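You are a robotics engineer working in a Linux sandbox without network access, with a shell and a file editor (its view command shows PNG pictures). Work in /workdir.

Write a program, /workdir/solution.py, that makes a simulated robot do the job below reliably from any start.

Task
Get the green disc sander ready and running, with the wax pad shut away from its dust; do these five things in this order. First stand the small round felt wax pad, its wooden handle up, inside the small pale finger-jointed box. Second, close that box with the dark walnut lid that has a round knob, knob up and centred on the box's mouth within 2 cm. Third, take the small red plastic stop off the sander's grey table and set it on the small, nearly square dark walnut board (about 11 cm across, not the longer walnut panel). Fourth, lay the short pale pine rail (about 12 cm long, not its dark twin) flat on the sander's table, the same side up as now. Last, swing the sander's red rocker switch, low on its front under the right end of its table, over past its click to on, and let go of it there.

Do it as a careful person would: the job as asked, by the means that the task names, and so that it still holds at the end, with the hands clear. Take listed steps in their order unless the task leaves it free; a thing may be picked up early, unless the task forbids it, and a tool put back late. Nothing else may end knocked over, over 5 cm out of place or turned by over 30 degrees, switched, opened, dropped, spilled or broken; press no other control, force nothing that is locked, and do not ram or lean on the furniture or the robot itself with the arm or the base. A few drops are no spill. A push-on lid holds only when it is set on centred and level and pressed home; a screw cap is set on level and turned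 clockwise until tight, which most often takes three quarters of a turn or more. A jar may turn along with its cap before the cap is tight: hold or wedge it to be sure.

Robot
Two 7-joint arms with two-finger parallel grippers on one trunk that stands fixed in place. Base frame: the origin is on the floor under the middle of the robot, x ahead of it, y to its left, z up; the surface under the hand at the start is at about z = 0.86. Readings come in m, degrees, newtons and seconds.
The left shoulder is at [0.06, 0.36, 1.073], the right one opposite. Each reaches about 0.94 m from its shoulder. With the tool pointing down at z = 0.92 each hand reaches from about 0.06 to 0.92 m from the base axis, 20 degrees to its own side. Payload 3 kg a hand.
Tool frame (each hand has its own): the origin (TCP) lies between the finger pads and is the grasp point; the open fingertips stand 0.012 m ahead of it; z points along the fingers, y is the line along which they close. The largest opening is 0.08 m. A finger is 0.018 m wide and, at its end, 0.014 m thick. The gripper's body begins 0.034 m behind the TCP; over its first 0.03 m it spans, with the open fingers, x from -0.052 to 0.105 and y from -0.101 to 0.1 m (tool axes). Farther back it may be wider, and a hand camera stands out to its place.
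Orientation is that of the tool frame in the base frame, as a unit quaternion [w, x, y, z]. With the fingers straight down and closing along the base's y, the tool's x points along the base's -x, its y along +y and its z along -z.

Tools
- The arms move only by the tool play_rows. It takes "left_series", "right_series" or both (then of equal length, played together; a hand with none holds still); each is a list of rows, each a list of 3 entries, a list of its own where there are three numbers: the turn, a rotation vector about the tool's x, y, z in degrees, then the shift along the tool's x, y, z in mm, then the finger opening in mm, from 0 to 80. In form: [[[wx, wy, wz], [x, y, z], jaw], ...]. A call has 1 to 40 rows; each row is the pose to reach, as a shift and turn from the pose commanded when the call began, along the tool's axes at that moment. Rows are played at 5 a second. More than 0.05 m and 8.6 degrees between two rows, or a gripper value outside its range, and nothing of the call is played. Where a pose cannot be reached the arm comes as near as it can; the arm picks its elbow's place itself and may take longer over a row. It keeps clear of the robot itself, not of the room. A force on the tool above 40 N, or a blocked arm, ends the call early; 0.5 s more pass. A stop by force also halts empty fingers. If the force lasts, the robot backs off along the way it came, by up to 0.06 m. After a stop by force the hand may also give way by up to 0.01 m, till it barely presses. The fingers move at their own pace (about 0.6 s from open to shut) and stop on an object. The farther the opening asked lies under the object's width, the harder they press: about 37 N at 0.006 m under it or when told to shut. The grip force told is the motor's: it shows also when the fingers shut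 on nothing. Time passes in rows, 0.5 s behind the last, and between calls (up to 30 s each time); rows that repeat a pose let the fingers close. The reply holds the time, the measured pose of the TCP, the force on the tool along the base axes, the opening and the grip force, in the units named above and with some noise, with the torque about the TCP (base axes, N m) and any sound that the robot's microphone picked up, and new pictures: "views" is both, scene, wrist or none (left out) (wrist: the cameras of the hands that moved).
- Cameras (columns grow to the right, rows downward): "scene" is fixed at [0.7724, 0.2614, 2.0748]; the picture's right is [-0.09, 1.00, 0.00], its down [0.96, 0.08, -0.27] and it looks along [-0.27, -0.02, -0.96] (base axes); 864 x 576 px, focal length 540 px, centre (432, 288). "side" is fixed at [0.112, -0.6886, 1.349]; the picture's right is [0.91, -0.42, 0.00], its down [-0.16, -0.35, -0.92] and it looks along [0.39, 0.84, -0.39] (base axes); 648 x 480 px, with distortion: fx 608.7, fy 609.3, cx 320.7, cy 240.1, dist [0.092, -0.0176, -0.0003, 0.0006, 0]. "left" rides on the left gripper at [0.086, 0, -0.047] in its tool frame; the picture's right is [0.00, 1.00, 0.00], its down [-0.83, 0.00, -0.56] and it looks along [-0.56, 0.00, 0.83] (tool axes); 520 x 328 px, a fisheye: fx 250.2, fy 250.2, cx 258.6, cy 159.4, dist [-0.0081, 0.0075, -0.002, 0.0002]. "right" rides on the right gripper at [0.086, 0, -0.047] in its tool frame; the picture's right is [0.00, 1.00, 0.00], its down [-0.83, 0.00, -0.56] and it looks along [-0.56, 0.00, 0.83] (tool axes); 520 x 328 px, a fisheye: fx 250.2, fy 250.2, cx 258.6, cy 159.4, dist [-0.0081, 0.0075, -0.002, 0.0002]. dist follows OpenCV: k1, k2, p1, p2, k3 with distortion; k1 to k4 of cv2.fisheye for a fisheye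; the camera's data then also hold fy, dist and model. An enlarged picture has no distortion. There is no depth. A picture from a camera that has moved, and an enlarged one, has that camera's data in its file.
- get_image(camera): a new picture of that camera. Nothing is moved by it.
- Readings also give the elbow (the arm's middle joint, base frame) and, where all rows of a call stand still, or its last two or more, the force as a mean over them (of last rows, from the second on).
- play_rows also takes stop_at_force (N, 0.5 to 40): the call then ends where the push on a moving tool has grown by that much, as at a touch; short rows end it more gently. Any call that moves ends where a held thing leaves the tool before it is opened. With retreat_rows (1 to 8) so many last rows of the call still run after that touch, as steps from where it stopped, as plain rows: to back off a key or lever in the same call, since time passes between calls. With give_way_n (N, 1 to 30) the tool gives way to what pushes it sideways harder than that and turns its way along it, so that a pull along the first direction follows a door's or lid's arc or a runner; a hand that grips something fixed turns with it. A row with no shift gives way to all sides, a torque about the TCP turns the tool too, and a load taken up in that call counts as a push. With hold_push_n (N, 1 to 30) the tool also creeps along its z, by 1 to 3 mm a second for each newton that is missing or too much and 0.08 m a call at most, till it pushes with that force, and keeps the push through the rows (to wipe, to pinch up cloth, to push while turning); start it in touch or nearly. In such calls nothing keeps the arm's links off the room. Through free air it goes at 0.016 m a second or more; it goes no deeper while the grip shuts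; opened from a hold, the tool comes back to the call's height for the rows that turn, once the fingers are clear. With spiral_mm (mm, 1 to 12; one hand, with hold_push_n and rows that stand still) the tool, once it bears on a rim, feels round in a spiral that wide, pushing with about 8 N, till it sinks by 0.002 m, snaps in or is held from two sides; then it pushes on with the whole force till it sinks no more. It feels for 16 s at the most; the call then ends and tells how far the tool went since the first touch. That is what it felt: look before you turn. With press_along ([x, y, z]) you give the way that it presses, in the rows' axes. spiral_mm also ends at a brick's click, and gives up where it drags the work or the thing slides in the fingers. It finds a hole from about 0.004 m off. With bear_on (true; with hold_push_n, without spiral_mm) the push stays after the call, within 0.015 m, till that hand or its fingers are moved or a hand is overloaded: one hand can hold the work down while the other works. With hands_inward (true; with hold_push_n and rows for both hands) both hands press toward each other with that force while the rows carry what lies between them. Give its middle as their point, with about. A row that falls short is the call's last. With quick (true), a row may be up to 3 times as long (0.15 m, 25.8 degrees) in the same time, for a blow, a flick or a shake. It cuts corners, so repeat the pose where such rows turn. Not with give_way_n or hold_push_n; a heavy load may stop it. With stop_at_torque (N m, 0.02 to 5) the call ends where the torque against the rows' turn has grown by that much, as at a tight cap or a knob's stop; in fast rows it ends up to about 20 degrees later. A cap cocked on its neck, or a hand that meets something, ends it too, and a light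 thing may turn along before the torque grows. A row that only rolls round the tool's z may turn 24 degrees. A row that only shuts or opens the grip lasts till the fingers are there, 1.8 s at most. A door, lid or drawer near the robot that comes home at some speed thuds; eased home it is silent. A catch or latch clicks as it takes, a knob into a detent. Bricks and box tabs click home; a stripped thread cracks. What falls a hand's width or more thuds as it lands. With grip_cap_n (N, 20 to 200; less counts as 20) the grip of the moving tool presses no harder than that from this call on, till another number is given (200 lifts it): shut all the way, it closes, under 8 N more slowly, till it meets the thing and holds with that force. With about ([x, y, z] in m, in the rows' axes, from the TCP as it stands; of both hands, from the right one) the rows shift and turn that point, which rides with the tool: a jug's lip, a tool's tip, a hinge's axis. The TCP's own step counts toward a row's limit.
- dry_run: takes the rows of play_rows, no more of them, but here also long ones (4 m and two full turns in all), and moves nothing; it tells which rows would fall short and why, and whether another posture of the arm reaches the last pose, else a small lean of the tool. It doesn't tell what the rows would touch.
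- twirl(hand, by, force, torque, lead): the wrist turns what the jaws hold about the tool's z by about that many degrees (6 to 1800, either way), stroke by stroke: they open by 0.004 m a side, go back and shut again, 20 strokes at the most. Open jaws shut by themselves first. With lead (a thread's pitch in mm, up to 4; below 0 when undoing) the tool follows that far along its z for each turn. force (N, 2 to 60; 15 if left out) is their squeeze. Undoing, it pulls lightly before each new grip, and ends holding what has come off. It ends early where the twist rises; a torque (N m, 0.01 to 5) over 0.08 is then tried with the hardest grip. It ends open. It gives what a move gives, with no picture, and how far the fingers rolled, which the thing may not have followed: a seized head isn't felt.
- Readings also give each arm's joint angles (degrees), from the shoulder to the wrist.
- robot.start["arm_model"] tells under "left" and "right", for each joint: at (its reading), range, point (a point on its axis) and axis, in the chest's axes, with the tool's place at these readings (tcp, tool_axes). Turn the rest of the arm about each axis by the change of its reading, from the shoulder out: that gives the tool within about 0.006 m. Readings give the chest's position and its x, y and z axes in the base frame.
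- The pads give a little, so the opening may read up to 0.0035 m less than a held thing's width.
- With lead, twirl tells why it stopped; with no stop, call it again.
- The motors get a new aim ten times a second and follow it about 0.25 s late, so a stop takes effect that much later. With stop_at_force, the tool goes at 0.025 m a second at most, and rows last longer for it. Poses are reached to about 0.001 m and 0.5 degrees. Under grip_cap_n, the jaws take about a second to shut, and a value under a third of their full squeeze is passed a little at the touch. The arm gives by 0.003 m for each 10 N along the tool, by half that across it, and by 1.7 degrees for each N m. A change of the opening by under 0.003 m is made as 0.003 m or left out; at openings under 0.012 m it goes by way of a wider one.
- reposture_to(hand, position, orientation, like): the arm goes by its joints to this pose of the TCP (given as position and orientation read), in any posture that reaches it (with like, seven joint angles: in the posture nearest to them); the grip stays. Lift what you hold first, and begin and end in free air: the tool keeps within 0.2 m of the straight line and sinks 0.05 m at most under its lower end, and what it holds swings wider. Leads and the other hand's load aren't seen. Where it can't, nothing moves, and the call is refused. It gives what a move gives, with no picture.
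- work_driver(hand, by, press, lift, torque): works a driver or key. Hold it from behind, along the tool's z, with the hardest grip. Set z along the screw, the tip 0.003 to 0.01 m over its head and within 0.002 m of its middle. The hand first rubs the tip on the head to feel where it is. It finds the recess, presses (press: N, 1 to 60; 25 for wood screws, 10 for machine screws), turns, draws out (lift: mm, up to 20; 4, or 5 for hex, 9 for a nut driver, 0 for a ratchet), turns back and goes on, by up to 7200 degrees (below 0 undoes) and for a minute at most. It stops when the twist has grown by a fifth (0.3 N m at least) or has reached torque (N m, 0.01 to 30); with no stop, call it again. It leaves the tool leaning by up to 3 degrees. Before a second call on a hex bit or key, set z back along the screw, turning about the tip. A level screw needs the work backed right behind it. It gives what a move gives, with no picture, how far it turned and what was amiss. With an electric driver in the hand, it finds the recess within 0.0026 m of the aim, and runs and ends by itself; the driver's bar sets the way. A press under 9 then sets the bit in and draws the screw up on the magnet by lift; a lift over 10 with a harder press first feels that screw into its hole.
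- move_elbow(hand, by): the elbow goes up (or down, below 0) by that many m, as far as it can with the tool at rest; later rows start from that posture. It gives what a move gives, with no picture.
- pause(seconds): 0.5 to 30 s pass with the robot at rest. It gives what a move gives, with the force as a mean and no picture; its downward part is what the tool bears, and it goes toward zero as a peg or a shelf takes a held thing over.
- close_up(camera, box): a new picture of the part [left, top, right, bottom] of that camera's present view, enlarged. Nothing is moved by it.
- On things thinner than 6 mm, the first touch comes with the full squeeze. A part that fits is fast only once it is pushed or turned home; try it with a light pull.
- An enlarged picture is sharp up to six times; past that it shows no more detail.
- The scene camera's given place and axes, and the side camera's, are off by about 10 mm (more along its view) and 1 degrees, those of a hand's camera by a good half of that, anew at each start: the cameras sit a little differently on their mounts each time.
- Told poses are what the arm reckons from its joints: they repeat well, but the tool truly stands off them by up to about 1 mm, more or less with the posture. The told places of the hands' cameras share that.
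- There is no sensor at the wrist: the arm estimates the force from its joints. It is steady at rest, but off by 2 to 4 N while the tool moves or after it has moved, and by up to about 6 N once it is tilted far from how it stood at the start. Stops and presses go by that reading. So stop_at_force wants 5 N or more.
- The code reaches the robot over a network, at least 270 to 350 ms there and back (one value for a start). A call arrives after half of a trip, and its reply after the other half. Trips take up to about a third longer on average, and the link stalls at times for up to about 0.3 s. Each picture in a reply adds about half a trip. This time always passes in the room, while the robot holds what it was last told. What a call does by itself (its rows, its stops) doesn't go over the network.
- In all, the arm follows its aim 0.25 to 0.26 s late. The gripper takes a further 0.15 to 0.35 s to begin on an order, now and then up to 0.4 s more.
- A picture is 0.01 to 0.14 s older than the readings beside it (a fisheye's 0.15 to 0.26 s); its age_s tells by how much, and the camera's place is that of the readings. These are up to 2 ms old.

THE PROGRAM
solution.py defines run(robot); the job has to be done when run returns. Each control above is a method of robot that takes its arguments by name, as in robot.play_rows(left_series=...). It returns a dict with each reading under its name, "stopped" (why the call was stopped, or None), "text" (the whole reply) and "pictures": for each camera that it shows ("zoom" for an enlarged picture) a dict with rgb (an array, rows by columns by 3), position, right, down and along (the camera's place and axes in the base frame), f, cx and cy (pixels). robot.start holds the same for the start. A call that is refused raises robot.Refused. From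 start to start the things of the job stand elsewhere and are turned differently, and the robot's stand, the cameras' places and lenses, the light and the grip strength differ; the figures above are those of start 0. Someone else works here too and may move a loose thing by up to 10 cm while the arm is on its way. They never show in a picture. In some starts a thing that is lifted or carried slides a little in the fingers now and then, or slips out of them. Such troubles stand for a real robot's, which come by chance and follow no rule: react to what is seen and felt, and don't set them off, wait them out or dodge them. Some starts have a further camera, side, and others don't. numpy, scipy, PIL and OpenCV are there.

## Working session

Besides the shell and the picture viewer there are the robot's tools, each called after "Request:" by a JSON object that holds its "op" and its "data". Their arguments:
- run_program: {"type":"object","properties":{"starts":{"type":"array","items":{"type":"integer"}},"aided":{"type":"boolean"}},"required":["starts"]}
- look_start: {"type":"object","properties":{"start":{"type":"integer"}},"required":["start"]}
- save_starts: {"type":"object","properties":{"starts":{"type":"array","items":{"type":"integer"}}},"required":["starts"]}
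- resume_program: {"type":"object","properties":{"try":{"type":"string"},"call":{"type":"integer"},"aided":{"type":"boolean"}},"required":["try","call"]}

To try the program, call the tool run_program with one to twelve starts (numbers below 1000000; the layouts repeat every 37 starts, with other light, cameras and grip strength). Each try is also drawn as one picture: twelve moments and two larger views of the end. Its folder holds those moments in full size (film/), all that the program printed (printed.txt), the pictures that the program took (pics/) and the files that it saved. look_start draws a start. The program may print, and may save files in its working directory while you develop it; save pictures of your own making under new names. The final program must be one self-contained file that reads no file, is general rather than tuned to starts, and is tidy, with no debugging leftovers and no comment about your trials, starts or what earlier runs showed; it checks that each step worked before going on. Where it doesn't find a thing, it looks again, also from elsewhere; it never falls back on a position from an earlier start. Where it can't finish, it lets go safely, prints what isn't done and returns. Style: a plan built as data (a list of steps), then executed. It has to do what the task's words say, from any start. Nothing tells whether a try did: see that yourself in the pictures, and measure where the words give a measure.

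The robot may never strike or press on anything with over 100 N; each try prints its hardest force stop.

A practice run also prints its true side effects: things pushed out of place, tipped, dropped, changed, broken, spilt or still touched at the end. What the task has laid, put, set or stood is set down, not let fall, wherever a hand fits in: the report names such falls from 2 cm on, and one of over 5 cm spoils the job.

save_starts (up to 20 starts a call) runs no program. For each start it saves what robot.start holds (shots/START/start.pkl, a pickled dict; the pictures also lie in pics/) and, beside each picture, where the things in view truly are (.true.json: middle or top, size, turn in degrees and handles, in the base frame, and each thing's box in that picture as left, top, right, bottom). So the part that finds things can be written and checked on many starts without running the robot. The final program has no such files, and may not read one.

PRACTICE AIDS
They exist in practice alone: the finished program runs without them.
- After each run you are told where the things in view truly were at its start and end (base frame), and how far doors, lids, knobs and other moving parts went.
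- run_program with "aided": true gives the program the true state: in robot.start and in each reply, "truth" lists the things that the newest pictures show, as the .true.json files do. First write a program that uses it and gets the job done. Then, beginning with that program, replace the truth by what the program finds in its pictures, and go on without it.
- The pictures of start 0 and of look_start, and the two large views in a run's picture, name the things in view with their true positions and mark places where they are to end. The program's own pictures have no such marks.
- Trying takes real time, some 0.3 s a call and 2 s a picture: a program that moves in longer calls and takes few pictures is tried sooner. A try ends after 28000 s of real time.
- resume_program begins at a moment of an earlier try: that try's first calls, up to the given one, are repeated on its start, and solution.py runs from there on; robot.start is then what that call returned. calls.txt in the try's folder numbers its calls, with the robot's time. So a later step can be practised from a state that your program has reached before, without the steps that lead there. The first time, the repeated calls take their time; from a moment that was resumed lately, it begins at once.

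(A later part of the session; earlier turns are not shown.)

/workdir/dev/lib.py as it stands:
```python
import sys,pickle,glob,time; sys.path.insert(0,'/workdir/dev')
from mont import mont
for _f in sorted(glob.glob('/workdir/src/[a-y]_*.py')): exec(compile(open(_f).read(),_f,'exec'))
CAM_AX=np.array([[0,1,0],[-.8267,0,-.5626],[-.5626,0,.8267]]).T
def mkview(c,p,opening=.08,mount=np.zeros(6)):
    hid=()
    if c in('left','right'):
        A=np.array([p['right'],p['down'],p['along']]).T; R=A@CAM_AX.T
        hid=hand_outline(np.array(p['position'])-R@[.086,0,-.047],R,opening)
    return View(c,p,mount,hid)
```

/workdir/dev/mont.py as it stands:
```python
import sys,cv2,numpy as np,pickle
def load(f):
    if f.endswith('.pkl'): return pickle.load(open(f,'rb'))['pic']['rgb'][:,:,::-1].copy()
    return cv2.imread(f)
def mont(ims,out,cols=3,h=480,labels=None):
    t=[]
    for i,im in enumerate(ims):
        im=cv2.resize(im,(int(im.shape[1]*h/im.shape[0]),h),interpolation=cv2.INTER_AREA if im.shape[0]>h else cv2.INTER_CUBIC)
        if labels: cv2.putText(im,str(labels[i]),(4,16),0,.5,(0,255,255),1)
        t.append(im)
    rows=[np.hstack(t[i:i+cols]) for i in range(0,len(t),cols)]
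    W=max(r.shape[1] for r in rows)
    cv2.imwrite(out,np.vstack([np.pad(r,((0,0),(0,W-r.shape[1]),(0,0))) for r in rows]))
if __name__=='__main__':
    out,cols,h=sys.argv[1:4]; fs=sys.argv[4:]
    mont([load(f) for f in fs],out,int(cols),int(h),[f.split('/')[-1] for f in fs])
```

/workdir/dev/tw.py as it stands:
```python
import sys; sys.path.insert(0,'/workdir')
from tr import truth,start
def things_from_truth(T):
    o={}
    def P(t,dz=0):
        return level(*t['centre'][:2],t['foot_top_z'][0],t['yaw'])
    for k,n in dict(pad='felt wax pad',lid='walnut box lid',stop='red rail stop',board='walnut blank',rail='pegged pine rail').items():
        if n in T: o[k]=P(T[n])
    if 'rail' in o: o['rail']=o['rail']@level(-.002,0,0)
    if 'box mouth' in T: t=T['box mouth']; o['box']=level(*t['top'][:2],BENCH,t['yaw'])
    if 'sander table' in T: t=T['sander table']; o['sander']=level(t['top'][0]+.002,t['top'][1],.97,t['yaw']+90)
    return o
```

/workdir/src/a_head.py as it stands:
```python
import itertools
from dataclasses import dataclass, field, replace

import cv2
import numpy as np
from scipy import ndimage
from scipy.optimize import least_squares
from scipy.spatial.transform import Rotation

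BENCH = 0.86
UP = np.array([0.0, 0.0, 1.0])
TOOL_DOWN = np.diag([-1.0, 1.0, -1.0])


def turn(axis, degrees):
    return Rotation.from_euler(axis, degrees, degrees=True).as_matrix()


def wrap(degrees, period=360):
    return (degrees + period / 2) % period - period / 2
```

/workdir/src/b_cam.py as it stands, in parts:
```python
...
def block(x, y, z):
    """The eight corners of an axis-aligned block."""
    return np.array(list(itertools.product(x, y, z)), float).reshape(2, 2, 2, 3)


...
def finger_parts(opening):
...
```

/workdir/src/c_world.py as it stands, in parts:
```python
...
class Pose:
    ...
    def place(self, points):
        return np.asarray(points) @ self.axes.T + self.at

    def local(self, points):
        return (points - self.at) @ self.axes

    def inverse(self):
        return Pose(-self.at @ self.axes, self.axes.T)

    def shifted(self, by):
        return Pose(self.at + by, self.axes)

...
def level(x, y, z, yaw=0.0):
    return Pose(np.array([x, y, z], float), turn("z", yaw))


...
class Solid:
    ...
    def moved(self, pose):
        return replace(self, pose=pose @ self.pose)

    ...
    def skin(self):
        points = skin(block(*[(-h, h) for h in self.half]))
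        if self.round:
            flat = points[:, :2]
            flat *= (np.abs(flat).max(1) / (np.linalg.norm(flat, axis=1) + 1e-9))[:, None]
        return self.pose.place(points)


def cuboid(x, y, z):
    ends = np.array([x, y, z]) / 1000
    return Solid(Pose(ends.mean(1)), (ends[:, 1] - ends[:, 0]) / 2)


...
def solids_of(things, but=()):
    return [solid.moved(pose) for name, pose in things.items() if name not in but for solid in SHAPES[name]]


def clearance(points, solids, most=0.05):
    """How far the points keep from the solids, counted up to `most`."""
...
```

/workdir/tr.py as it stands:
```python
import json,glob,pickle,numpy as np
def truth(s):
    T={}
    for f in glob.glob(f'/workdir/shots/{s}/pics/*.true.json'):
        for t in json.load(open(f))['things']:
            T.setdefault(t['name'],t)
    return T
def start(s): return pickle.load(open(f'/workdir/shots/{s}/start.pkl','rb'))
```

```bash
cd /workdir; cat > src/e_plan.py <<'E'

# ---------------------------------------------------------------- planning

SIDES = {"left": 1, "right": -1}
PALM = np.concatenate([skin(part, 0.008) for part in PALM_PARTS])
CARRY_FLOOR = BENCH + 0.08


def tool(at, yaw=0.0, lean=0.0, roll=0.0):
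    """A tool pose, from pointing down; a positive lean points it toward its camera's side."""
    return Pose(np.array(at, float), turn("ZYX", (yaw, lean, roll)) @ TOOL_DOWN)


def shoulder(side):
    return np.array([0.06, 0.36 * SIDES[side], 1.073])


def unwind(side, twist):
    """The angle among twist's full turns that the wrist's last joint can take."""
    return wrap(twist + 45 * SIDES[side]) - 45 * SIDES[side]


def angles(side, pose):
    yaw, lean, roll = Rotation.from_matrix(pose.axes @ TOOL_DOWN).as_euler("ZYX", degrees=True)
    x, y, _ = pose.at - shoulder(side)
    bearing = np.degrees(np.arctan2(y, x))
    return np.array([bearing + unwind(side, yaw - bearing), lean, roll])


def strain(side, pose):
    """How awkward a tool pose is for an arm; infinite where it is out of reach."""
    x, _, z = pose.axes.T
    flange = pose.at - 0.207 * z - shoulder(side)
    outward = flange - (flange @ z) * z
    outward /= np.linalg.norm(outward)
    stretch = np.linalg.norm(flange - 0.088 * outward)
    twist = unwind(side, np.degrees(np.arctan2(np.cross(outward, x) @ z, -outward @ x)))
    wound = abs(twist + 45 * SIDES[side])
    if not 0.215 < stretch < 0.713 or wound > 152:
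        return np.inf
    return (ramp(stretch, 0.685, 0.70) + ramp(stretch, 0.27, 0.24) + ramp(wound, 125, 145)
            + 0.5 * (twist / 180) ** 2)


def ramp(value, free, costly):
    """A penalty that starts at `free`, is 1 at `costly` and grows with the square."""
    return max(0.0, (value - free) / (costly - free)) ** 2


def trace(side, stations, step, degrees=8.0):
    """Poses along straight legs through the stations, the first station left out."""
    poses = []
    for a, b in zip(stations, stations[1:]):
        start, end = angles(side, a), angles(side, b)
        count = max(1, int(np.ceil(max(np.linalg.norm(b.at - a.at) / step,
                                       np.abs(end - start).sum() / degrees))))
        poses += [tool(a.at + (b.at - a.at) * k / count, *(start + (end - start) * k / count))
                  for k in range(1, count + 1)]
    return poses


@functools.cache
def finger_skin(opening_mm):
    return np.concatenate([skin(part, 0.005) for part in finger_parts(opening_mm / 1000)])


@dataclass(frozen=True, eq=False)
class Grip:
    """A way to hold a thing: the tool's pose in the thing's frame, and the thing's width there."""
    tool: Pose
    width: float
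    cost: float = 0.0
    spare: float = 0.014

    @property
    def opening(self):
        return self.width + self.spare


class Room:
    """What a hand has to keep clear of while it handles the thing `name`."""

    def __init__(self, things, clutter, name=None):
        self.solids = solids_of(things, [name]) + [BENCH_TOP]
        self.clutter, self.name = clutter, name

    def gap(self, pose, opening, grip=None):
        """The hand's clearance; fingers and a held thing may come closer to what is under them."""
        low = pose.place(finger_skin(round(opening * 1000)))
        gap = min(clearance(pose.place(PALM), self.solids), clearance(low + 0.009 * UP, self.solids))
        if grip is not None:
            held = (pose @ grip.tool.inverse()).place(SKINS[self.name][::3])
            gap = min(gap, clearance(held + 0.012 * UP, self.solids) + 0.003)
        return gap

    def crowding(self, pose, opening):
        """How awkward it is for the hand to be here; infinite where it would touch."""
        palm = pose.place(PALM)
        lowest = palm[:, 2].min() - BENCH
        gap = self.gap(pose, opening) if lowest > 0.012 else 0
        if gap < 0.004:
            return np.inf
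        hand = np.concatenate([palm, pose.place(finger_skin(round(opening * 1000)))])
        return ramp(gap, 0.011, 0.008) + ramp(lowest, 0.04, 0.028) + self.clutter.cost(hand)

    def passable(self, side, stations, opening, grip, margin, step=0.025):
        return all(strain(side, pose) < np.inf and self.gap(pose, opening, grip) > margin
                   for pose in trace(side, stations, step, 14))

    def way_out(self, side, pose, grip):
        """Stations from a grasp or set-down pose up to where the thing can be carried about."""
        foot = (pose @ grip.tool.inverse()).place(SKINS[self.name])[:, 2].min()
        rise = max(CARRY_FLOOR - foot, 0.045)
        across = np.cross(pose.axes[:, 1], UP)
        ways = []
        for slant, length in ((0, 0), (25, 0.04), (50, 0.03), (50, 0.06), (80, 0.03), (80, 0.05)):
            for sign in (1, -1) if slant else (1,):
                leg = length * (np.cos(np.radians(slant)) * UP + sign * np.sin(np.radians(slant)) * across)
                stations = [pose] + [pose.shifted(leg)] * bool(slant) + [pose.shifted([*leg[:2], rise])]
                poses = trace(side, stations, 0.008)
                if all(strain(side, p) < np.inf for p in poses):
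                    gap = min(min(self.gap(p, grip.opening), self.gap(p, grip.width, grip)) for p in poses)
                    ways.append((ramp(gap, 0.011, 0.008) + slant / 50 if gap > 0.004 else np.inf, stations))
            if ways and min(cost for cost, _ in ways) < 0.5 + slant / 50:
                break
        return min(ways, key=lambda way: way[0], default=(np.inf, None))

    def route(self, side, start, end, opening, grip=None):
        """The shortest of some simple ways through free air, or None."""
        def raised(pose, z):
            return pose.shifted((z - pose.at[2]) * UP)

        middle = tool((start.at + end.at) / 2, *(angles(side, start) + angles(side, end)) / 2)
        ways = [[start, end]]
        for top in max(start.at[2], end.at[2]) + np.array([0, 0.03, 0.06, 0.1, 0.15, 0.22]):
            ways.append([start, raised(start, top), raised(end, top), end])
            for back in (0, 0.07, 0.15, -0.1):
                via = raised(middle, top).shifted([-back, 0, 0])
                ways += [[start, via, end], [start, raised(start, top), via, end],
                         [start, via, raised(end, top), end]]
        ways.sort(key=lambda way: sum(np.linalg.norm(b.at - a.at) for a, b in zip(way, way[1:])))
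        margin = min(0.02, *(self.gap(pose, opening, grip) - 0.002 for pose in (start, end)))
        return next((way for way in ways if self.passable(side, way, opening, grip, margin)), None)


@dataclass(frozen=True, eq=False)
class Transfer:
    """A planned move of a thing; `lift` and `lower` both run from the surface upward."""
    side: str
    grip: Grip
    goal: Pose
    lift: list
    lower: list
    cost: float


def transfers(room, pose, grips, goals, sides=tuple(SIDES), limit=25.0):
    """Yields ways to move the room's thing from its pose to one of the goals, the best first.

    The search is best-first: each stage adds to a candidate's cost, and dearer checks are made
    only while the candidate is still the cheapest."""
    known = {}

    def once(function, hand, *more):
        key = (function.__name__, *np.round(hand.at, 3), *np.round(hand.axes[:, :2].ravel(), 2), *more)
        if key not in known:
            known[key] = function(hand, *more)
        return known[key]

    def pick(cost, side, grip):
        yield cost + once(room.crowding, pose @ grip.tool, grip.opening), leave, side, grip

    def leave(cost, side, grip):
        more, lift = room.way_out(side, pose @ grip.tool, grip)
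        for goal, penalty in goals if more < np.inf else ():
            yield cost + more + penalty, put, side, grip, lift, goal

    def put(cost, side, grip, lift, goal):
        hand = goal @ grip.tool
        more = strain(side, hand)
        if more < np.inf and abs(hand.axes[2, 1]) < 0.3:
            yield cost + more + once(room.crowding, hand, grip.opening), arrive, side, grip, lift, goal

    def arrive(cost, side, grip, lift, goal):
        more, lower = room.way_out(side, goal @ grip.tool, grip)
        yield cost + more, None, side, grip, goal, lift, lower

    order = itertools.count()
    queue = [(grip.cost + strain(side, pose @ grip.tool), next(order), pick, side, grip)
             for grip in grips for side in sides]
    heapq.heapify(queue)
    while queue and queue[0][0] < limit:
        cost, _, stage, *rest = heapq.heappop(queue)
        if stage is None:
            yield Transfer(*rest, cost)
        else:
            for cost, *rest in stage(cost, *rest):
                heapq.heappush(queue, (cost, next(order), *rest))


def grips_at(pose, point, closing, width, cost=0.0, spare=0.014, leans=range(-50, 51, 10)):
    """Grips that close along a direction on a point (both in the thing's frame), at several leans.

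    The point is raised where the fingertips would come too near the surface under the thing."""
    closing = pose.axes @ closing
    if abs(closing[2]) > 0.3:
        return
    yaw = np.degrees(np.arctan2(-closing[0], closing[1]))
    for flip, lean in itertools.product((0, 180), leans):
        hand = tool(pose.place(point), yaw + flip, lean)
        dip = 0.012 * np.cos(np.radians(lean)) + 0.009 * abs(np.sin(np.radians(lean)))
        hand = hand.shifted(max(0, pose.at[2] + 0.0025 + dip - hand.at[2]) * UP)
        yield Grip(pose.inverse() @ hand, width, cost + (lean / 30) ** 2, spare)


def heading(degrees):
    return turn("z", degrees)[:, 0]


def pad_grips(pose):
    for yaw, (z, cost) in itertools.product(range(0, 180, 15), ((0.039, 0), (0.045, 1.5))):
        yield from grips_at(pose, (0, 0, z), heading(yaw - pose.yaw), 0.028, cost)


def lid_grips(pose):
    for yaw in range(0, 180, 15):
        yield from grips_at(pose, (0, 0, 0.027), heading(yaw), 0.018, 0.3 * abs(wrap(yaw, 180)) / 90,
                            spare=0.02, leans=range(-30, 31, 10))


def stop_grips(pose):
    for askew in (0, -10, 10, -20, 20, -30, 30, -40, 40):
        cos, sin = np.cos(np.radians(askew)), abs(np.sin(np.radians(askew)))
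        for point, yaw, width, depth in (((0, 0.004, 0), 0, 0.032, 0.028), ((-0.005, 0, 0), 90, 0.028, 0.032)):
            yield from grips_at(pose, np.array(point) * (askew == 0), heading(yaw + askew),
                                width * cos + depth * sin, abs(askew) / 4, spare=0.011)


def rail_grips(pose):
    for along in np.arange(-0.04, 0.041, 0.01):
        yield from grips_at(pose, (along, 0, 0.016), heading(90), 0.045, (along / 0.03) ** 2,
                            leans=range(-40, 41, 10))


def in_box(things):
    box = things["box"]
    return [(box @ level(along, 0, 0.005, yaw), abs(along) / 0.02)
            for along in (0, -0.02, 0.02) for yaw in range(0, 360, 15)]


def on_box(things):
    return [(things["box"] @ level(0, 0, 0.056, yaw), 0) for yaw in (0, 180)]


def on_board(things):
    board = things["board"]
    x, y, _ = shoulder("left") - board.at
    inward = board.local(board.at + [x, y, 0]) / np.hypot(x, y)
    return [(board @ level(*(near * inward[:2]), 0.016, yaw), (near / 0.015) ** 2)
            for near in (0, 0.012, 0.024) for yaw in range(0, 360, 15)]


def on_table(things):
    """Places where the rail lies wholly on the sander's table, well away from the disc."""
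    goals = []
    for y, yaw, end in itertools.product(np.arange(-0.036, 0.037, 0.012), (0, -6, 6, -12, 12), (90, -90)):
        cos, sin = np.cos(np.radians(yaw)), abs(np.sin(np.radians(yaw)))
        x = -0.048 + 0.009 + 0.0225 * cos + 0.055 * sin
        if abs(y) + 0.059 * cos + 0.0225 * sin < 0.097:
            goals.append((things["sander"] @ level(x, y, 0, end + yaw), (y / 0.03) ** 2 + (yaw / 12) ** 2))
    return goals

E
sed -i 's/^import itertools/import functools\nimport heapq\nimport itertools/' src/a_head.py
cat > dev/t5.py <<'E'
exec(open('/workdir/dev/lib.py').read()); exec(open('/workdir/dev/tw.py').read())
class NoC:
    def cost(s,p): return 0
for s in range(37):
    th=things_from_truth(truth(s)); o=f'{s:2d}'
    for name,gr,goal in (('pad',pad_grips,in_box),('lid',lid_grips,on_box),('stop',stop_grips,on_board),('rail',rail_grips,on_table)):
        t=time.time(); room=Room(th,NoC(),name); G=goal(th)
        p=next(transfers(room,th[name],list(gr(th[name])),G),None)
        if p is None: o+=f' | {name} NONE {time.time()-t:.1f}s'; th[name]=G[0][0]; continue
        a=angles(p.side,p.lift[0]);b=angles(p.side,p.lower[0])
        r=room.route(p.side,p.lift[-1],p.lower[-1],p.grip.width,p.grip)
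        o+=f' | {name} {p.side[0]} c{p.cost:.1f} y{a[0]:.0f}>{b[0]:.0f} l{a[1]:.0f} w{len(p.lift)}{len(p.lower)} r{r and len(r)} {time.time()-t:.1f}s'; th[name]=p.goal
        if name=='rail': q=th['sander'].inverse()@p.goal; o+=f' at{np.round(q.at[:2]*1000)} {wrap(q.yaw+90,180):.0f} g{p.grip.tool.at[0]*1000:.0f}'
    print(o,flush=True)
E
time python3 dev/t5.py
```

```text
 0 | pad l c0.0 y-0>-32 l0 w22 r3 0.1s | lid r c0.1 y0>0 l0 w22 r2 0.1s | stop l c5.5 y-193>-110 l40 w22 r3 0.4s | rail l c8.4 y-5>-102 l30 w22 r3 6.0s at[ -6. -24.] -12 g-40
 1 | pad l c0.0 y-30>-21 l0 w22 r2 0.2s | lid l c0.1 y-0>-0 l0 w22 r2 0.1s | stop l c0.2 y-11>17 l-10 w22 r2 0.1s | rail l c10.7 y-175>-102 l30 w22 r3 5.3s at[ -6. -24.] -12 g40
 2 | pad l c0.0 y-30>-17 l0 w22 r2 0.2s | lid l c0.0 y0>-0 l0 w22 r2 0.1s | stop l c3.5 y-133>-115 l40 w22 r3 0.3s | rail l c8.4 y19>-102 l30 w22 r3 6.0s at[ -6. -24.] -12 g-40
 3 | pad r c1.9 y60>26 l-10 w22 r2 0.2s | lid r c0.1 y0>-0 l10 w22 r2 0.1s | stop l c0.5 y-31>-4 l-20 w22 r3 0.2s | rail l c9.3 y-184>-102 l30 w22 r3 3.9s at[ -6. -24.] -12 g-40
 4 | pad r c0.0 y30>3 l0 w22 r2 0.1s | lid r c0.5 y0>0 l10 w22 r2 0.9s | stop l c3.0 y-177>-178 l30 w22 r3 0.5s | rail l c11.5 y-157>90 l40 w22 r3 4.1s at[-16.  36.] 0 g40
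 5 | pad r c0.0 y30>10 l0 w22 r2 0.2s | lid l c1.1 y-45>-45 l-20 w22 r2 1.6s | stop l c2.8 y-186>-127 l40 w22 r4 0.4s | rail l c11.0 y-76>90 l40 w22 r3 5.6s at[-16.  36.] 0 g-40
 6 | pad l c0.0 y-30>-18 l0 w22 r2 0.2s | lid l c0.0 y-0>-0 l0 w22 r2 0.1s | stop l c0.3 y20>8 l-10 w22 r3 0.2s | rail l c8.5 y89>-102 l30 w22 r4 6.6s at[ -6. -24.] -12 g-40
 7 | pad l c0.1 y-30>-15 l10 w22 r2 0.4s | lid l c0.0 y-0>-0 l0 w22 r2 0.1s | stop l c3.5 y-164>-116 l30 w32 r3 0.4s | rail l c8.5 y-68>-102 l30 w22 r2 6.3s at[ -6. -24.] -12 g40
 8 | pad l c0.0 y-45>-25 l0 w22 r2 0.2s | lid l c0.0 y0>0 l0 w22 r2 0.1s | stop l c0.2 y22>12 l-10 w22 r3 0.1s | rail l c8.5 y33>-102 l30 w22 r3 6.4s at[ -6. -24.] -12 g40
 9 | pad r c0.0 y45>18 l0 w22 r2 0.2s | lid r c0.9 y0>-0 l20 w22 r2 1.0s | stop l c0.5 y29>2 l-20 w22 r3 0.3s | rail l c12.2 y-200>90 l40 w22 r3 8.6s at[-16.  36.] 0 g40
10 | pad l c0.0 y-30>-26 l0 w22 r2 0.1s | lid l c0.0 y0>-0 l0 w22 r2 0.1s | stop l c8.8 y-184>120 l40 w22 rNone 1.1s | rail l c8.5 y64>-102 l30 w22 r3 6.3s at[ -6. -24.] -12 g40
11 | pad l c2.9 y0>-16 l-30 w22 r3 1.6s | lid r c0.0 y0>0 l0 w22 r2 0.1s | stop l c8.4 y-180>96 l40 w22 rNone 0.8s | rail l c10.6 y19>90 l40 w22 r2 5.7s at[-16.  36.] 0 g-40
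12 | pad l c0.0 y-30>-35 l0 w22 r2 0.2s | lid r c0.0 y0>-0 l0 w22 r2 0.1s | stop l c2.1 y-21>3 l-20 w22 r3 0.2s | rail l c10.5 y-181>-102 l30 w22 r3 5.7s at[ -6. -24.] -12 g40
13 | pad l c0.0 y-30>-17 l0 w22 r2 0.2s | lid l c0.1 y0>-0 l10 w22 r2 0.1s | stop l c8.9 y-47>10 l-30 w32 r2 1.0s | rail NONE 5.3s
14 | pad r c5.3 y180>156 l20 w32 r4 2.4s | lid r c0.0 y-0>0 l0 w22 r2 0.1s | stop l c7.6 y-155>-175 l40 w32 r3 0.6s | rail l c11.1 y-180>90 l40 w22 r3 5.6s at[-16.  36.] 0 g40
15 | pad l c0.0 y-45>-26 l0 w22 r2 0.2s | lid l c0.0 y0>-0 l0 w22 r2 0.1s | stop l c6.7 y-164>-89 l30 w22 r3 0.2s | rail l c8.5 y54>-102 l30 w22 r3 6.4s at[ -6. -24.] -12 g40
16 | pad l c0.0 y-30>-26 l0 w22 r2 0.2s | lid l c0.0 y0>-0 l0 w22 r2 0.1s | stop l c0.4 y9>18 l-20 w22 r3 0.2s | rail l c8.8 y114>-102 l30 w22 r4 6.4s at[ -6. -24.] -12 g40
17 | pad l c0.0 y-30>-22 l0 w22 r2 0.2s | lid r c0.2 y0>0 l-10 w22 r2 0.3s | stop l c0.1 y-60>27 l0 w22 r4 0.2s | rail NONE 4.1s
18 | pad r c0.0 y30>25 l0 w22 r2 0.1s | lid r c0.0 y0>0 l0 w22 r2 0.1s | stop l c3.7 y-29>-3 l-20 w22 r3 0.3s | rail l c10.6 y-22>90 l40 w22 r2 7.0s at[-16.  36.] 0 g-40
19 | pad r c0.0 y30>23 l0 w22 r2 0.1s | lid r c0.0 y-0>0 l0 w22 r2 0.1s | stop l c3.3 y-200>-109 l40 w22 r3 0.2s | rail l c10.6 y7>90 l40 w22 r2 6.8s at[-16.  36.] 0 g40
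20 | pad r c0.0 y45>19 l0 w22 r2 0.1s | lid l c1.1 y-45>-45 l-20 w22 r2 1.6s | stop l c7.3 y-149>-98 l40 w32 r3 0.9s | rail l c11.0 y-71>90 l40 w22 r3 5.8s at[-16.  36.] 0 g-40
21 | pad r c0.1 y45>14 l-10 w22 r2 0.6s | lid r c0.5 y0>180 l10 w22 r2 1.1s | stop l c14.2 y-180>-177 l40 w32 r3 0.6s | rail l c12.1 y-190>90 l40 w22 rNone 2.9s at[-16.  36.] 0 g-40
22 | pad r c0.0 y15>19 l0 w22 r2 0.1s | lid r c0.0 y-0>-0 l0 w22 r2 0.1s | stop l c0.1 y-40>-5 l-10 w22 r2 0.1s | rail l c11.0 y-58>90 l40 w22 r3 6.0s at[-16.  36.] 0 g-40
23 | pad r c0.0 y30>28 l0 w22 r2 0.2s | lid l c0.1 y-0>0 l0 w22 r2 0.1s | stop l c3.8 y-50>17 l-20 w22 r3 0.2s | rail l c8.5 y77>-102 l30 w22 r3 7.4s at[ -6. -24.] -12 g-40
24 | pad r c0.0 y30>23 l0 w22 r2 0.2s | lid r c0.0 y0>0 l0 w22 r2 0.1s | stop l c0.6 y-29>-12 l-20 w22 r4 0.3s | rail l c10.6 y-34>90 l40 w22 r2 6.0s at[-16.  36.] 0 g40
25 | pad l c0.0 y-30>-19 l0 w22 r2 0.1s | lid l c0.0 y0>0 l0 w22 r2 0.1s | stop l c3.3 y-15>27 l-30 w22 r3 0.2s | rail l c8.5 y83>-102 l30 w22 r3 6.8s at[ -6. -24.] -12 g-40
26 | pad r c0.0 y15>24 l0 w22 r2 0.1s | lid r c0.1 y0>-0 l10 w22 r2 0.1s | stop l c0.5 y-0>1 l-20 w22 r3 0.2s | rail l c8.4 y-16>-102 l30 w22 r3 7.0s at[ -6. -24.] -12 g-40
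27 | pad l c4.9 y-150>-24 l20 w22 r2 1.4s | lid l c0.4 y0>0 l20 w22 r2 0.6s | stop l c0.5 y-47>17 l-20 w22 r2 0.2s | rail l c8.5 y-55>-102 l30 w22 r3 6.7s at[ -6. -24.] -12 g-40
28 | pad l c0.0 y-30>-20 l0 w22 r2 0.2s | lid r c0.1 y-0>0 l0 w22 r2 0.1s | stop l c0.5 y27>18 l-20 w22 r3 0.2s | rail l c8.5 y-41>-102 l30 w22 r2 4.5s at[ -6. -24.] -12 g40
29 | pad l c5.2 y-180>8 l20 w32 r4 1.7s | lid l c0.1 y-0>0 l0 w22 r2 0.1s | stop l c0.0 y5>17 l0 w22 r3 0.1s | rail l c8.4 y4>-102 l30 w22 r3 6.0s at[ -6. -24.] -12 g40
30 | pad l c0.0 y-30>-16 l0 w22 r2 0.2s | lid l c0.0 y-0>0 l0 w22 r2 0.1s | stop l c10.2 y-190>-130 l20 w22 r3 0.8s | rail l c9.4 y-153>-102 l30 w32 r3 1.5s at[ -6. -24.] -12 g40
31 | pad l c0.0 y-15>-14 l0 w22 r2 0.2s | lid l c0.0 y-0>0 l0 w22 r2 0.1s | stop l c0.1 y28>28 l0 w22 r4 0.3s | rail NONE 2.7s
32 | pad r c0.0 y45>8 l0 w22 r3 0.2s | lid r c0.0 y0>-0 l0 w22 r3 0.1s | stop l c0.0 y-35>-1 l0 w22 r2 0.1s | rail l c11.0 y1>90 l40 w22 r2 8.1s at[-16.  36.] 0 g40
33 | pad r c0.0 y30>11 l0 w22 r2 0.2s | lid r c0.5 y-0>-0 l20 w22 r2 1.0s | stop l c0.4 y11>-9 l-10 w22 r3 0.1s | rail l c11.0 y-63>90 l40 w22 r2 6.1s at[-16.  36.] 0 g-40
34 | pad l c0.0 y-30>-23 l0 w22 r2 0.1s | lid l c0.0 y0>-0 l0 w22 r2 0.1s | stop l c0.1 y-25>12 l-10 w22 r3 0.2s | rail l c9.3 y-167>-102 l30 w22 r3 6.1s at[ -6. -24.] -12 g-40
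35 | pad r c0.0 y15>19 l0 w22 r2 0.1s | lid r c0.0 y0>-0 l0 w22 r2 0.1s | stop l c0.6 y15>-19 l-20 w22 r4 0.2s | rail l c11.0 y70>90 l40 w22 r2 6.5s at[-16.  36.] 0 g40
36 | pad r c0.0 y30>16 l0 w22 r2 0.1s | lid r c0.0 y-0>0 l0 w22 r2 0.1s | stop l c7.3 y-180>-111 l40 w32 r3 0.6s | rail l c10.6 y32>90 l40 w22 r2 6.6s at[-16.  36.] 0 g40
real	4m11.841s
user	4m11.802s
sys	0m0.091s
```

```bash
cd /workdir; cat > dev/t6.py <<'E'
exec(open('/workdir/dev/lib.py').read())
th={'sander':level(0,0,.97)}; room=Room(th,None,'rail')
for over in (-.003,.003,.012,.02):
  print('overhang',over)
  for g in (.02,.03,.04):
    o=f' g{g}'
    for lean in (10,20,25,30,35,40):
        best=(-1,)
        for a in range(-30,31,3):
            c,s=np.cos(np.radians(a)),abs(np.sin(np.radians(a)))
            ex=.0225*c+.055*s; ey=.055*c+.0225*s
            x=-.048-over+ex; y=.1+over-ey
            if x+ex>.044: continue
            R=level(x,y,.97,90+a); T=R@tool([g,0,.016],0,lean)
            q=room.gap(T,.059)
            if q>best[0]: best=(q,a,x,y)
        o+=f' | l{lean}: {best[0]*1000:4.0f} a{best[1]} ({best[2]*1000:.0f},{best[3]*1000:.0f})'
    print(o)
E
python3 dev/t6.py
```

```text
overhang -0.003
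 g0.02 | l10:    1 a24 (-2,38) | l20:    7 a24 (-2,38) | l25:   10 a24 (-2,38) | l30:   10 a21 (-4,38) | l35:   10 a18 (-7,38) | l40:   10 a15 (-9,38)
 g0.03 | l10:    9 a24 (-2,38) | l20:   11 a21 (-4,38) | l25:   10 a15 (-9,38) | l30:   10 a12 (-12,39) | l35:   10 a9 (-14,39) | l40:   10 a6 (-17,40)
 g0.04 | l10:   12 a18 (-7,38) | l20:   11 a12 (-12,39) | l25:   10 a6 (-17,40) | l30:   10 a3 (-20,41) | l35:   10 a0 (-22,42) | l40:   10 a0 (-22,42)
overhang 0.003
 g0.02 | l10:   10 a27 (-6,44) | l20:   11 a21 (-10,44) | l25:   10 a18 (-13,44) | l30:   10 a15 (-15,44) | l35:   10 a12 (-18,45) | l40:   10 a9 (-20,45)
 g0.03 | l10:   12 a21 (-10,44) | l20:   11 a15 (-15,44) | l25:   10 a9 (-20,45) | l30:   10 a6 (-23,46) | l35:   10 a3 (-26,47) | l40:   10 a3 (-26,47)
 g0.04 | l10:   12 a12 (-18,45) | l20:   11 a6 (-23,46) | l25:   10 a3 (-26,47) | l30:   10 a0 (-29,48) | l35:   10 a-3 (-26,47) | l40:   10 a-3 (-26,47)
overhang 0.012
 g0.02 | l10:   12 a18 (-22,53) | l20:   11 a12 (-27,54) | l25:   10 a9 (-29,54) | l30:   10 a6 (-32,55) | l35:   10 a0 (-38,57) | l40:   10 a0 (-38,57)
 g0.03 | l10:   12 a12 (-27,54) | l20:   11 a3 (-35,56) | l25:   10 a0 (-38,57) | l30:   10 a0 (-38,57) | l35:   10 a-3 (-35,56) | l40:   10 a-3 (-35,56)
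 g0.04 | l10:   13 a30 (-13,53) | l20:   12 a30 (-13,53) | l25:   12 a30 (-13,53) | l30:   11 a30 (-13,53) | l35:   10 a30 (-13,53) | l40:   10 a30 (-13,53)
overhang 0.02
 g0.02 | l10:   12 a9 (-37,62) | l20:   11 a0 (-46,65) | l25:   10 a0 (-46,65) | l30:   10 a-3 (-43,64) | l35:   10 a-3 (-43,64) | l40:   10 a-3 (-43,64)
 g0.03 | l10:   13 a30 (-21,61) | l20:   12 a30 (-21,61) | l25:   11 a30 (-21,61) | l30:   11 a30 (-21,61) | l35:   10 a30 (-21,61) | l40:   10 a30 (-21,61)
 g0.04 | l10:   15 a30 (-21,61) | l20:   15 a30 (-21,61) | l25:   15 a30 (-21,61) | l30:   15 a30 (-21,61) | l35:   15 a30 (-21,61) | l40:   14 a30 (-21,61)
```

```bash
cd /workdir; python3 - <<'E'
s=open('src/e_plan.py').read()
a=s.index('def on_table'); 
s=s[:a]+'''def on_table(things):
    """Places where the rail lies wholly on the sander's table, clear of the disc.

    The palm has to pass the disc's guard, so the useful ones are toward the table's ends."""
    goals = []
    for side, askew, inset, end in itertools.product((1, -1), (0, 7, 14, 21), (0.004, 0.01), (90, -90)):
        cos, sin = np.cos(np.radians(askew)), np.sin(np.radians(askew))
        x = -0.048 + 0.004 + 0.0225 * cos + 0.055 * sin
        y = 0.1 - inset - 0.055 * cos - 0.0225 * sin
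        goals.append((things["sander"] @ level(x, side * y, 0, end + side * askew),
                      (askew / 25) ** 2 + 0.3 * (inset < 0.005)))
    return goals


ROCKER = np.array([0.037, -0.121, -0.046])
ROCKER_TRAVEL = 0.006
ROCKER_OFF_HALF = cuboid((34, 52), (-136, -106), (-86, -64))


def presses(room, sander):
    """Ways to push the rocker's upper half in with shut fingers, the best first.

    Each is a side and the stations from free air to the first touch."""
    ahead = sander.axes[:, 0]
    tips = block((-0.009, 0.009), (-0.014, 0.014), (-0.008, 0.012)).reshape(-1, 3)
    room.solids.append(ROCKER_OFF_HALF.moved(sander))
    found = []
    for yaw, lean, roll in itertools.product(range(-180, 180, 15), range(-50, 71, 10), range(-40, 41, 10)):
        axes = tool(np.zeros(3), sander.yaw + yaw, lean, roll).axes
        if axes[:, 2] @ ahead < 0.25:
            continue
        corners = tips @ axes.T
        weight = np.exp(corners @ ahead / 0.002)
        tip = weight @ corners / weight.sum()
        tip += ahead * ((corners @ ahead).max() - tip @ ahead)
        touch = Pose(sander.place(ROCKER) - tip, axes)
        deepest = touch.shifted(ROCKER_TRAVEL * ahead)
        if deepest.place(PALM[::7])[:, 2].min() < BENCH + 0.03 or clearance(deepest.place(PALM[::7]), room.solids) < 0.006:
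            continue
        for side in SIDES:
            cost = strain(side, deepest) + (lean ** 2 + roll ** 2) / 45 ** 2
            if cost < np.inf:
                near = touch.shifted(-0.012 * ahead)
                gap = min(min(clearance(p.place(PALM), room.solids) for p in (near, deepest)),
                          clearance(near.place(finger_skin(0)), room.solids))
                found.append((cost + ramp(gap, 0.014, 0.011) + room.clutter.cost(near.place(PALM)), side, touch))
    for cost, side, touch in sorted(found, key=lambda option: option[0]):
        near = touch.shifted(-0.012 * ahead)
        for away in (UP, -touch.axes[:, 2], (UP - touch.axes[:, 2]) / 2):
            stations = [near.shifted(0.1 * away), near]
            if room.passable(side, stations, 0, None, 0.006, 0.008):
                yield side, stations + [touch]
                break

'''
open('src/e_plan.py','w').write(s)
E
cat > dev/t7.py <<'E'
exec(open('/workdir/dev/lib.py').read()); exec(open('/workdir/dev/tw.py').read())
class NoC:
    def cost(s,p): return 0
for s in (0,4,9,21,25,6,8):
    th=things_from_truth(truth(s)); th['lid']=on_box(th)[0][0]; del th['stop'],th['pad']
    t=time.time(); room=Room(th,NoC(),'rail'); p=next(transfers(room,th['rail'],list(rail_grips(th['rail'])),on_table(th)),None)
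    q=th['sander'].inverse()@p.goal; print(s,p.side,round(p.cost,1),angles(p.side,p.lower[0]).round(),np.round(q.at[:2]*1000),round(wrap(q.yaw+90,180)),round(p.grip.tool.at[0]*1000),round(time.time()-t,1))
    th['rail']=p.goal
    t=time.time(); room=Room(th,NoC())
    for k,(side,st) in zip(range(3),presses(room,th['sander'])):
        T=st[-1]; print('   ',side,angles(side,T).round(),T.axes[:,2].round(2),round(clearance(T.shifted([.006,0,0]).place(PALM),room.solids),4),round(clearance(st[-2].place(finger_skin(0)),room.solids),4),(st[0].at-st[1].at).round(2),round(time.time()-t,1))
E
python3 dev/t7.py
```

```text
0 left 2.6 [-111.   20.    0.] [ -3. -37.] -21 -30 2.1
4 right 2.9 [ 69. -10.   0.] [ -3. -37.] -21 40 1.1
9 left 2.9 [-69. -10.   0.] [-3. 37.] 21 40 4.1
    left [-90.  20.  30.] [ 0.5   0.3  -0.81] 0.0053 0.0173 [0.  0.  0.1] 0.5
21 left 3.0 [-69. -10.   0.] [-3. 37.] 21 -40 0.3
25 left 2.7 [-111.   20.    0.] [ -3. -37.] -21 -30 2.8
6 left 2.7 [-111.   20.    0.] [ -3. -37.] -21 -30 2.7
8 left 2.6 [-111.   20.    0.] [ -3. -37.] -21 30 2.7
```

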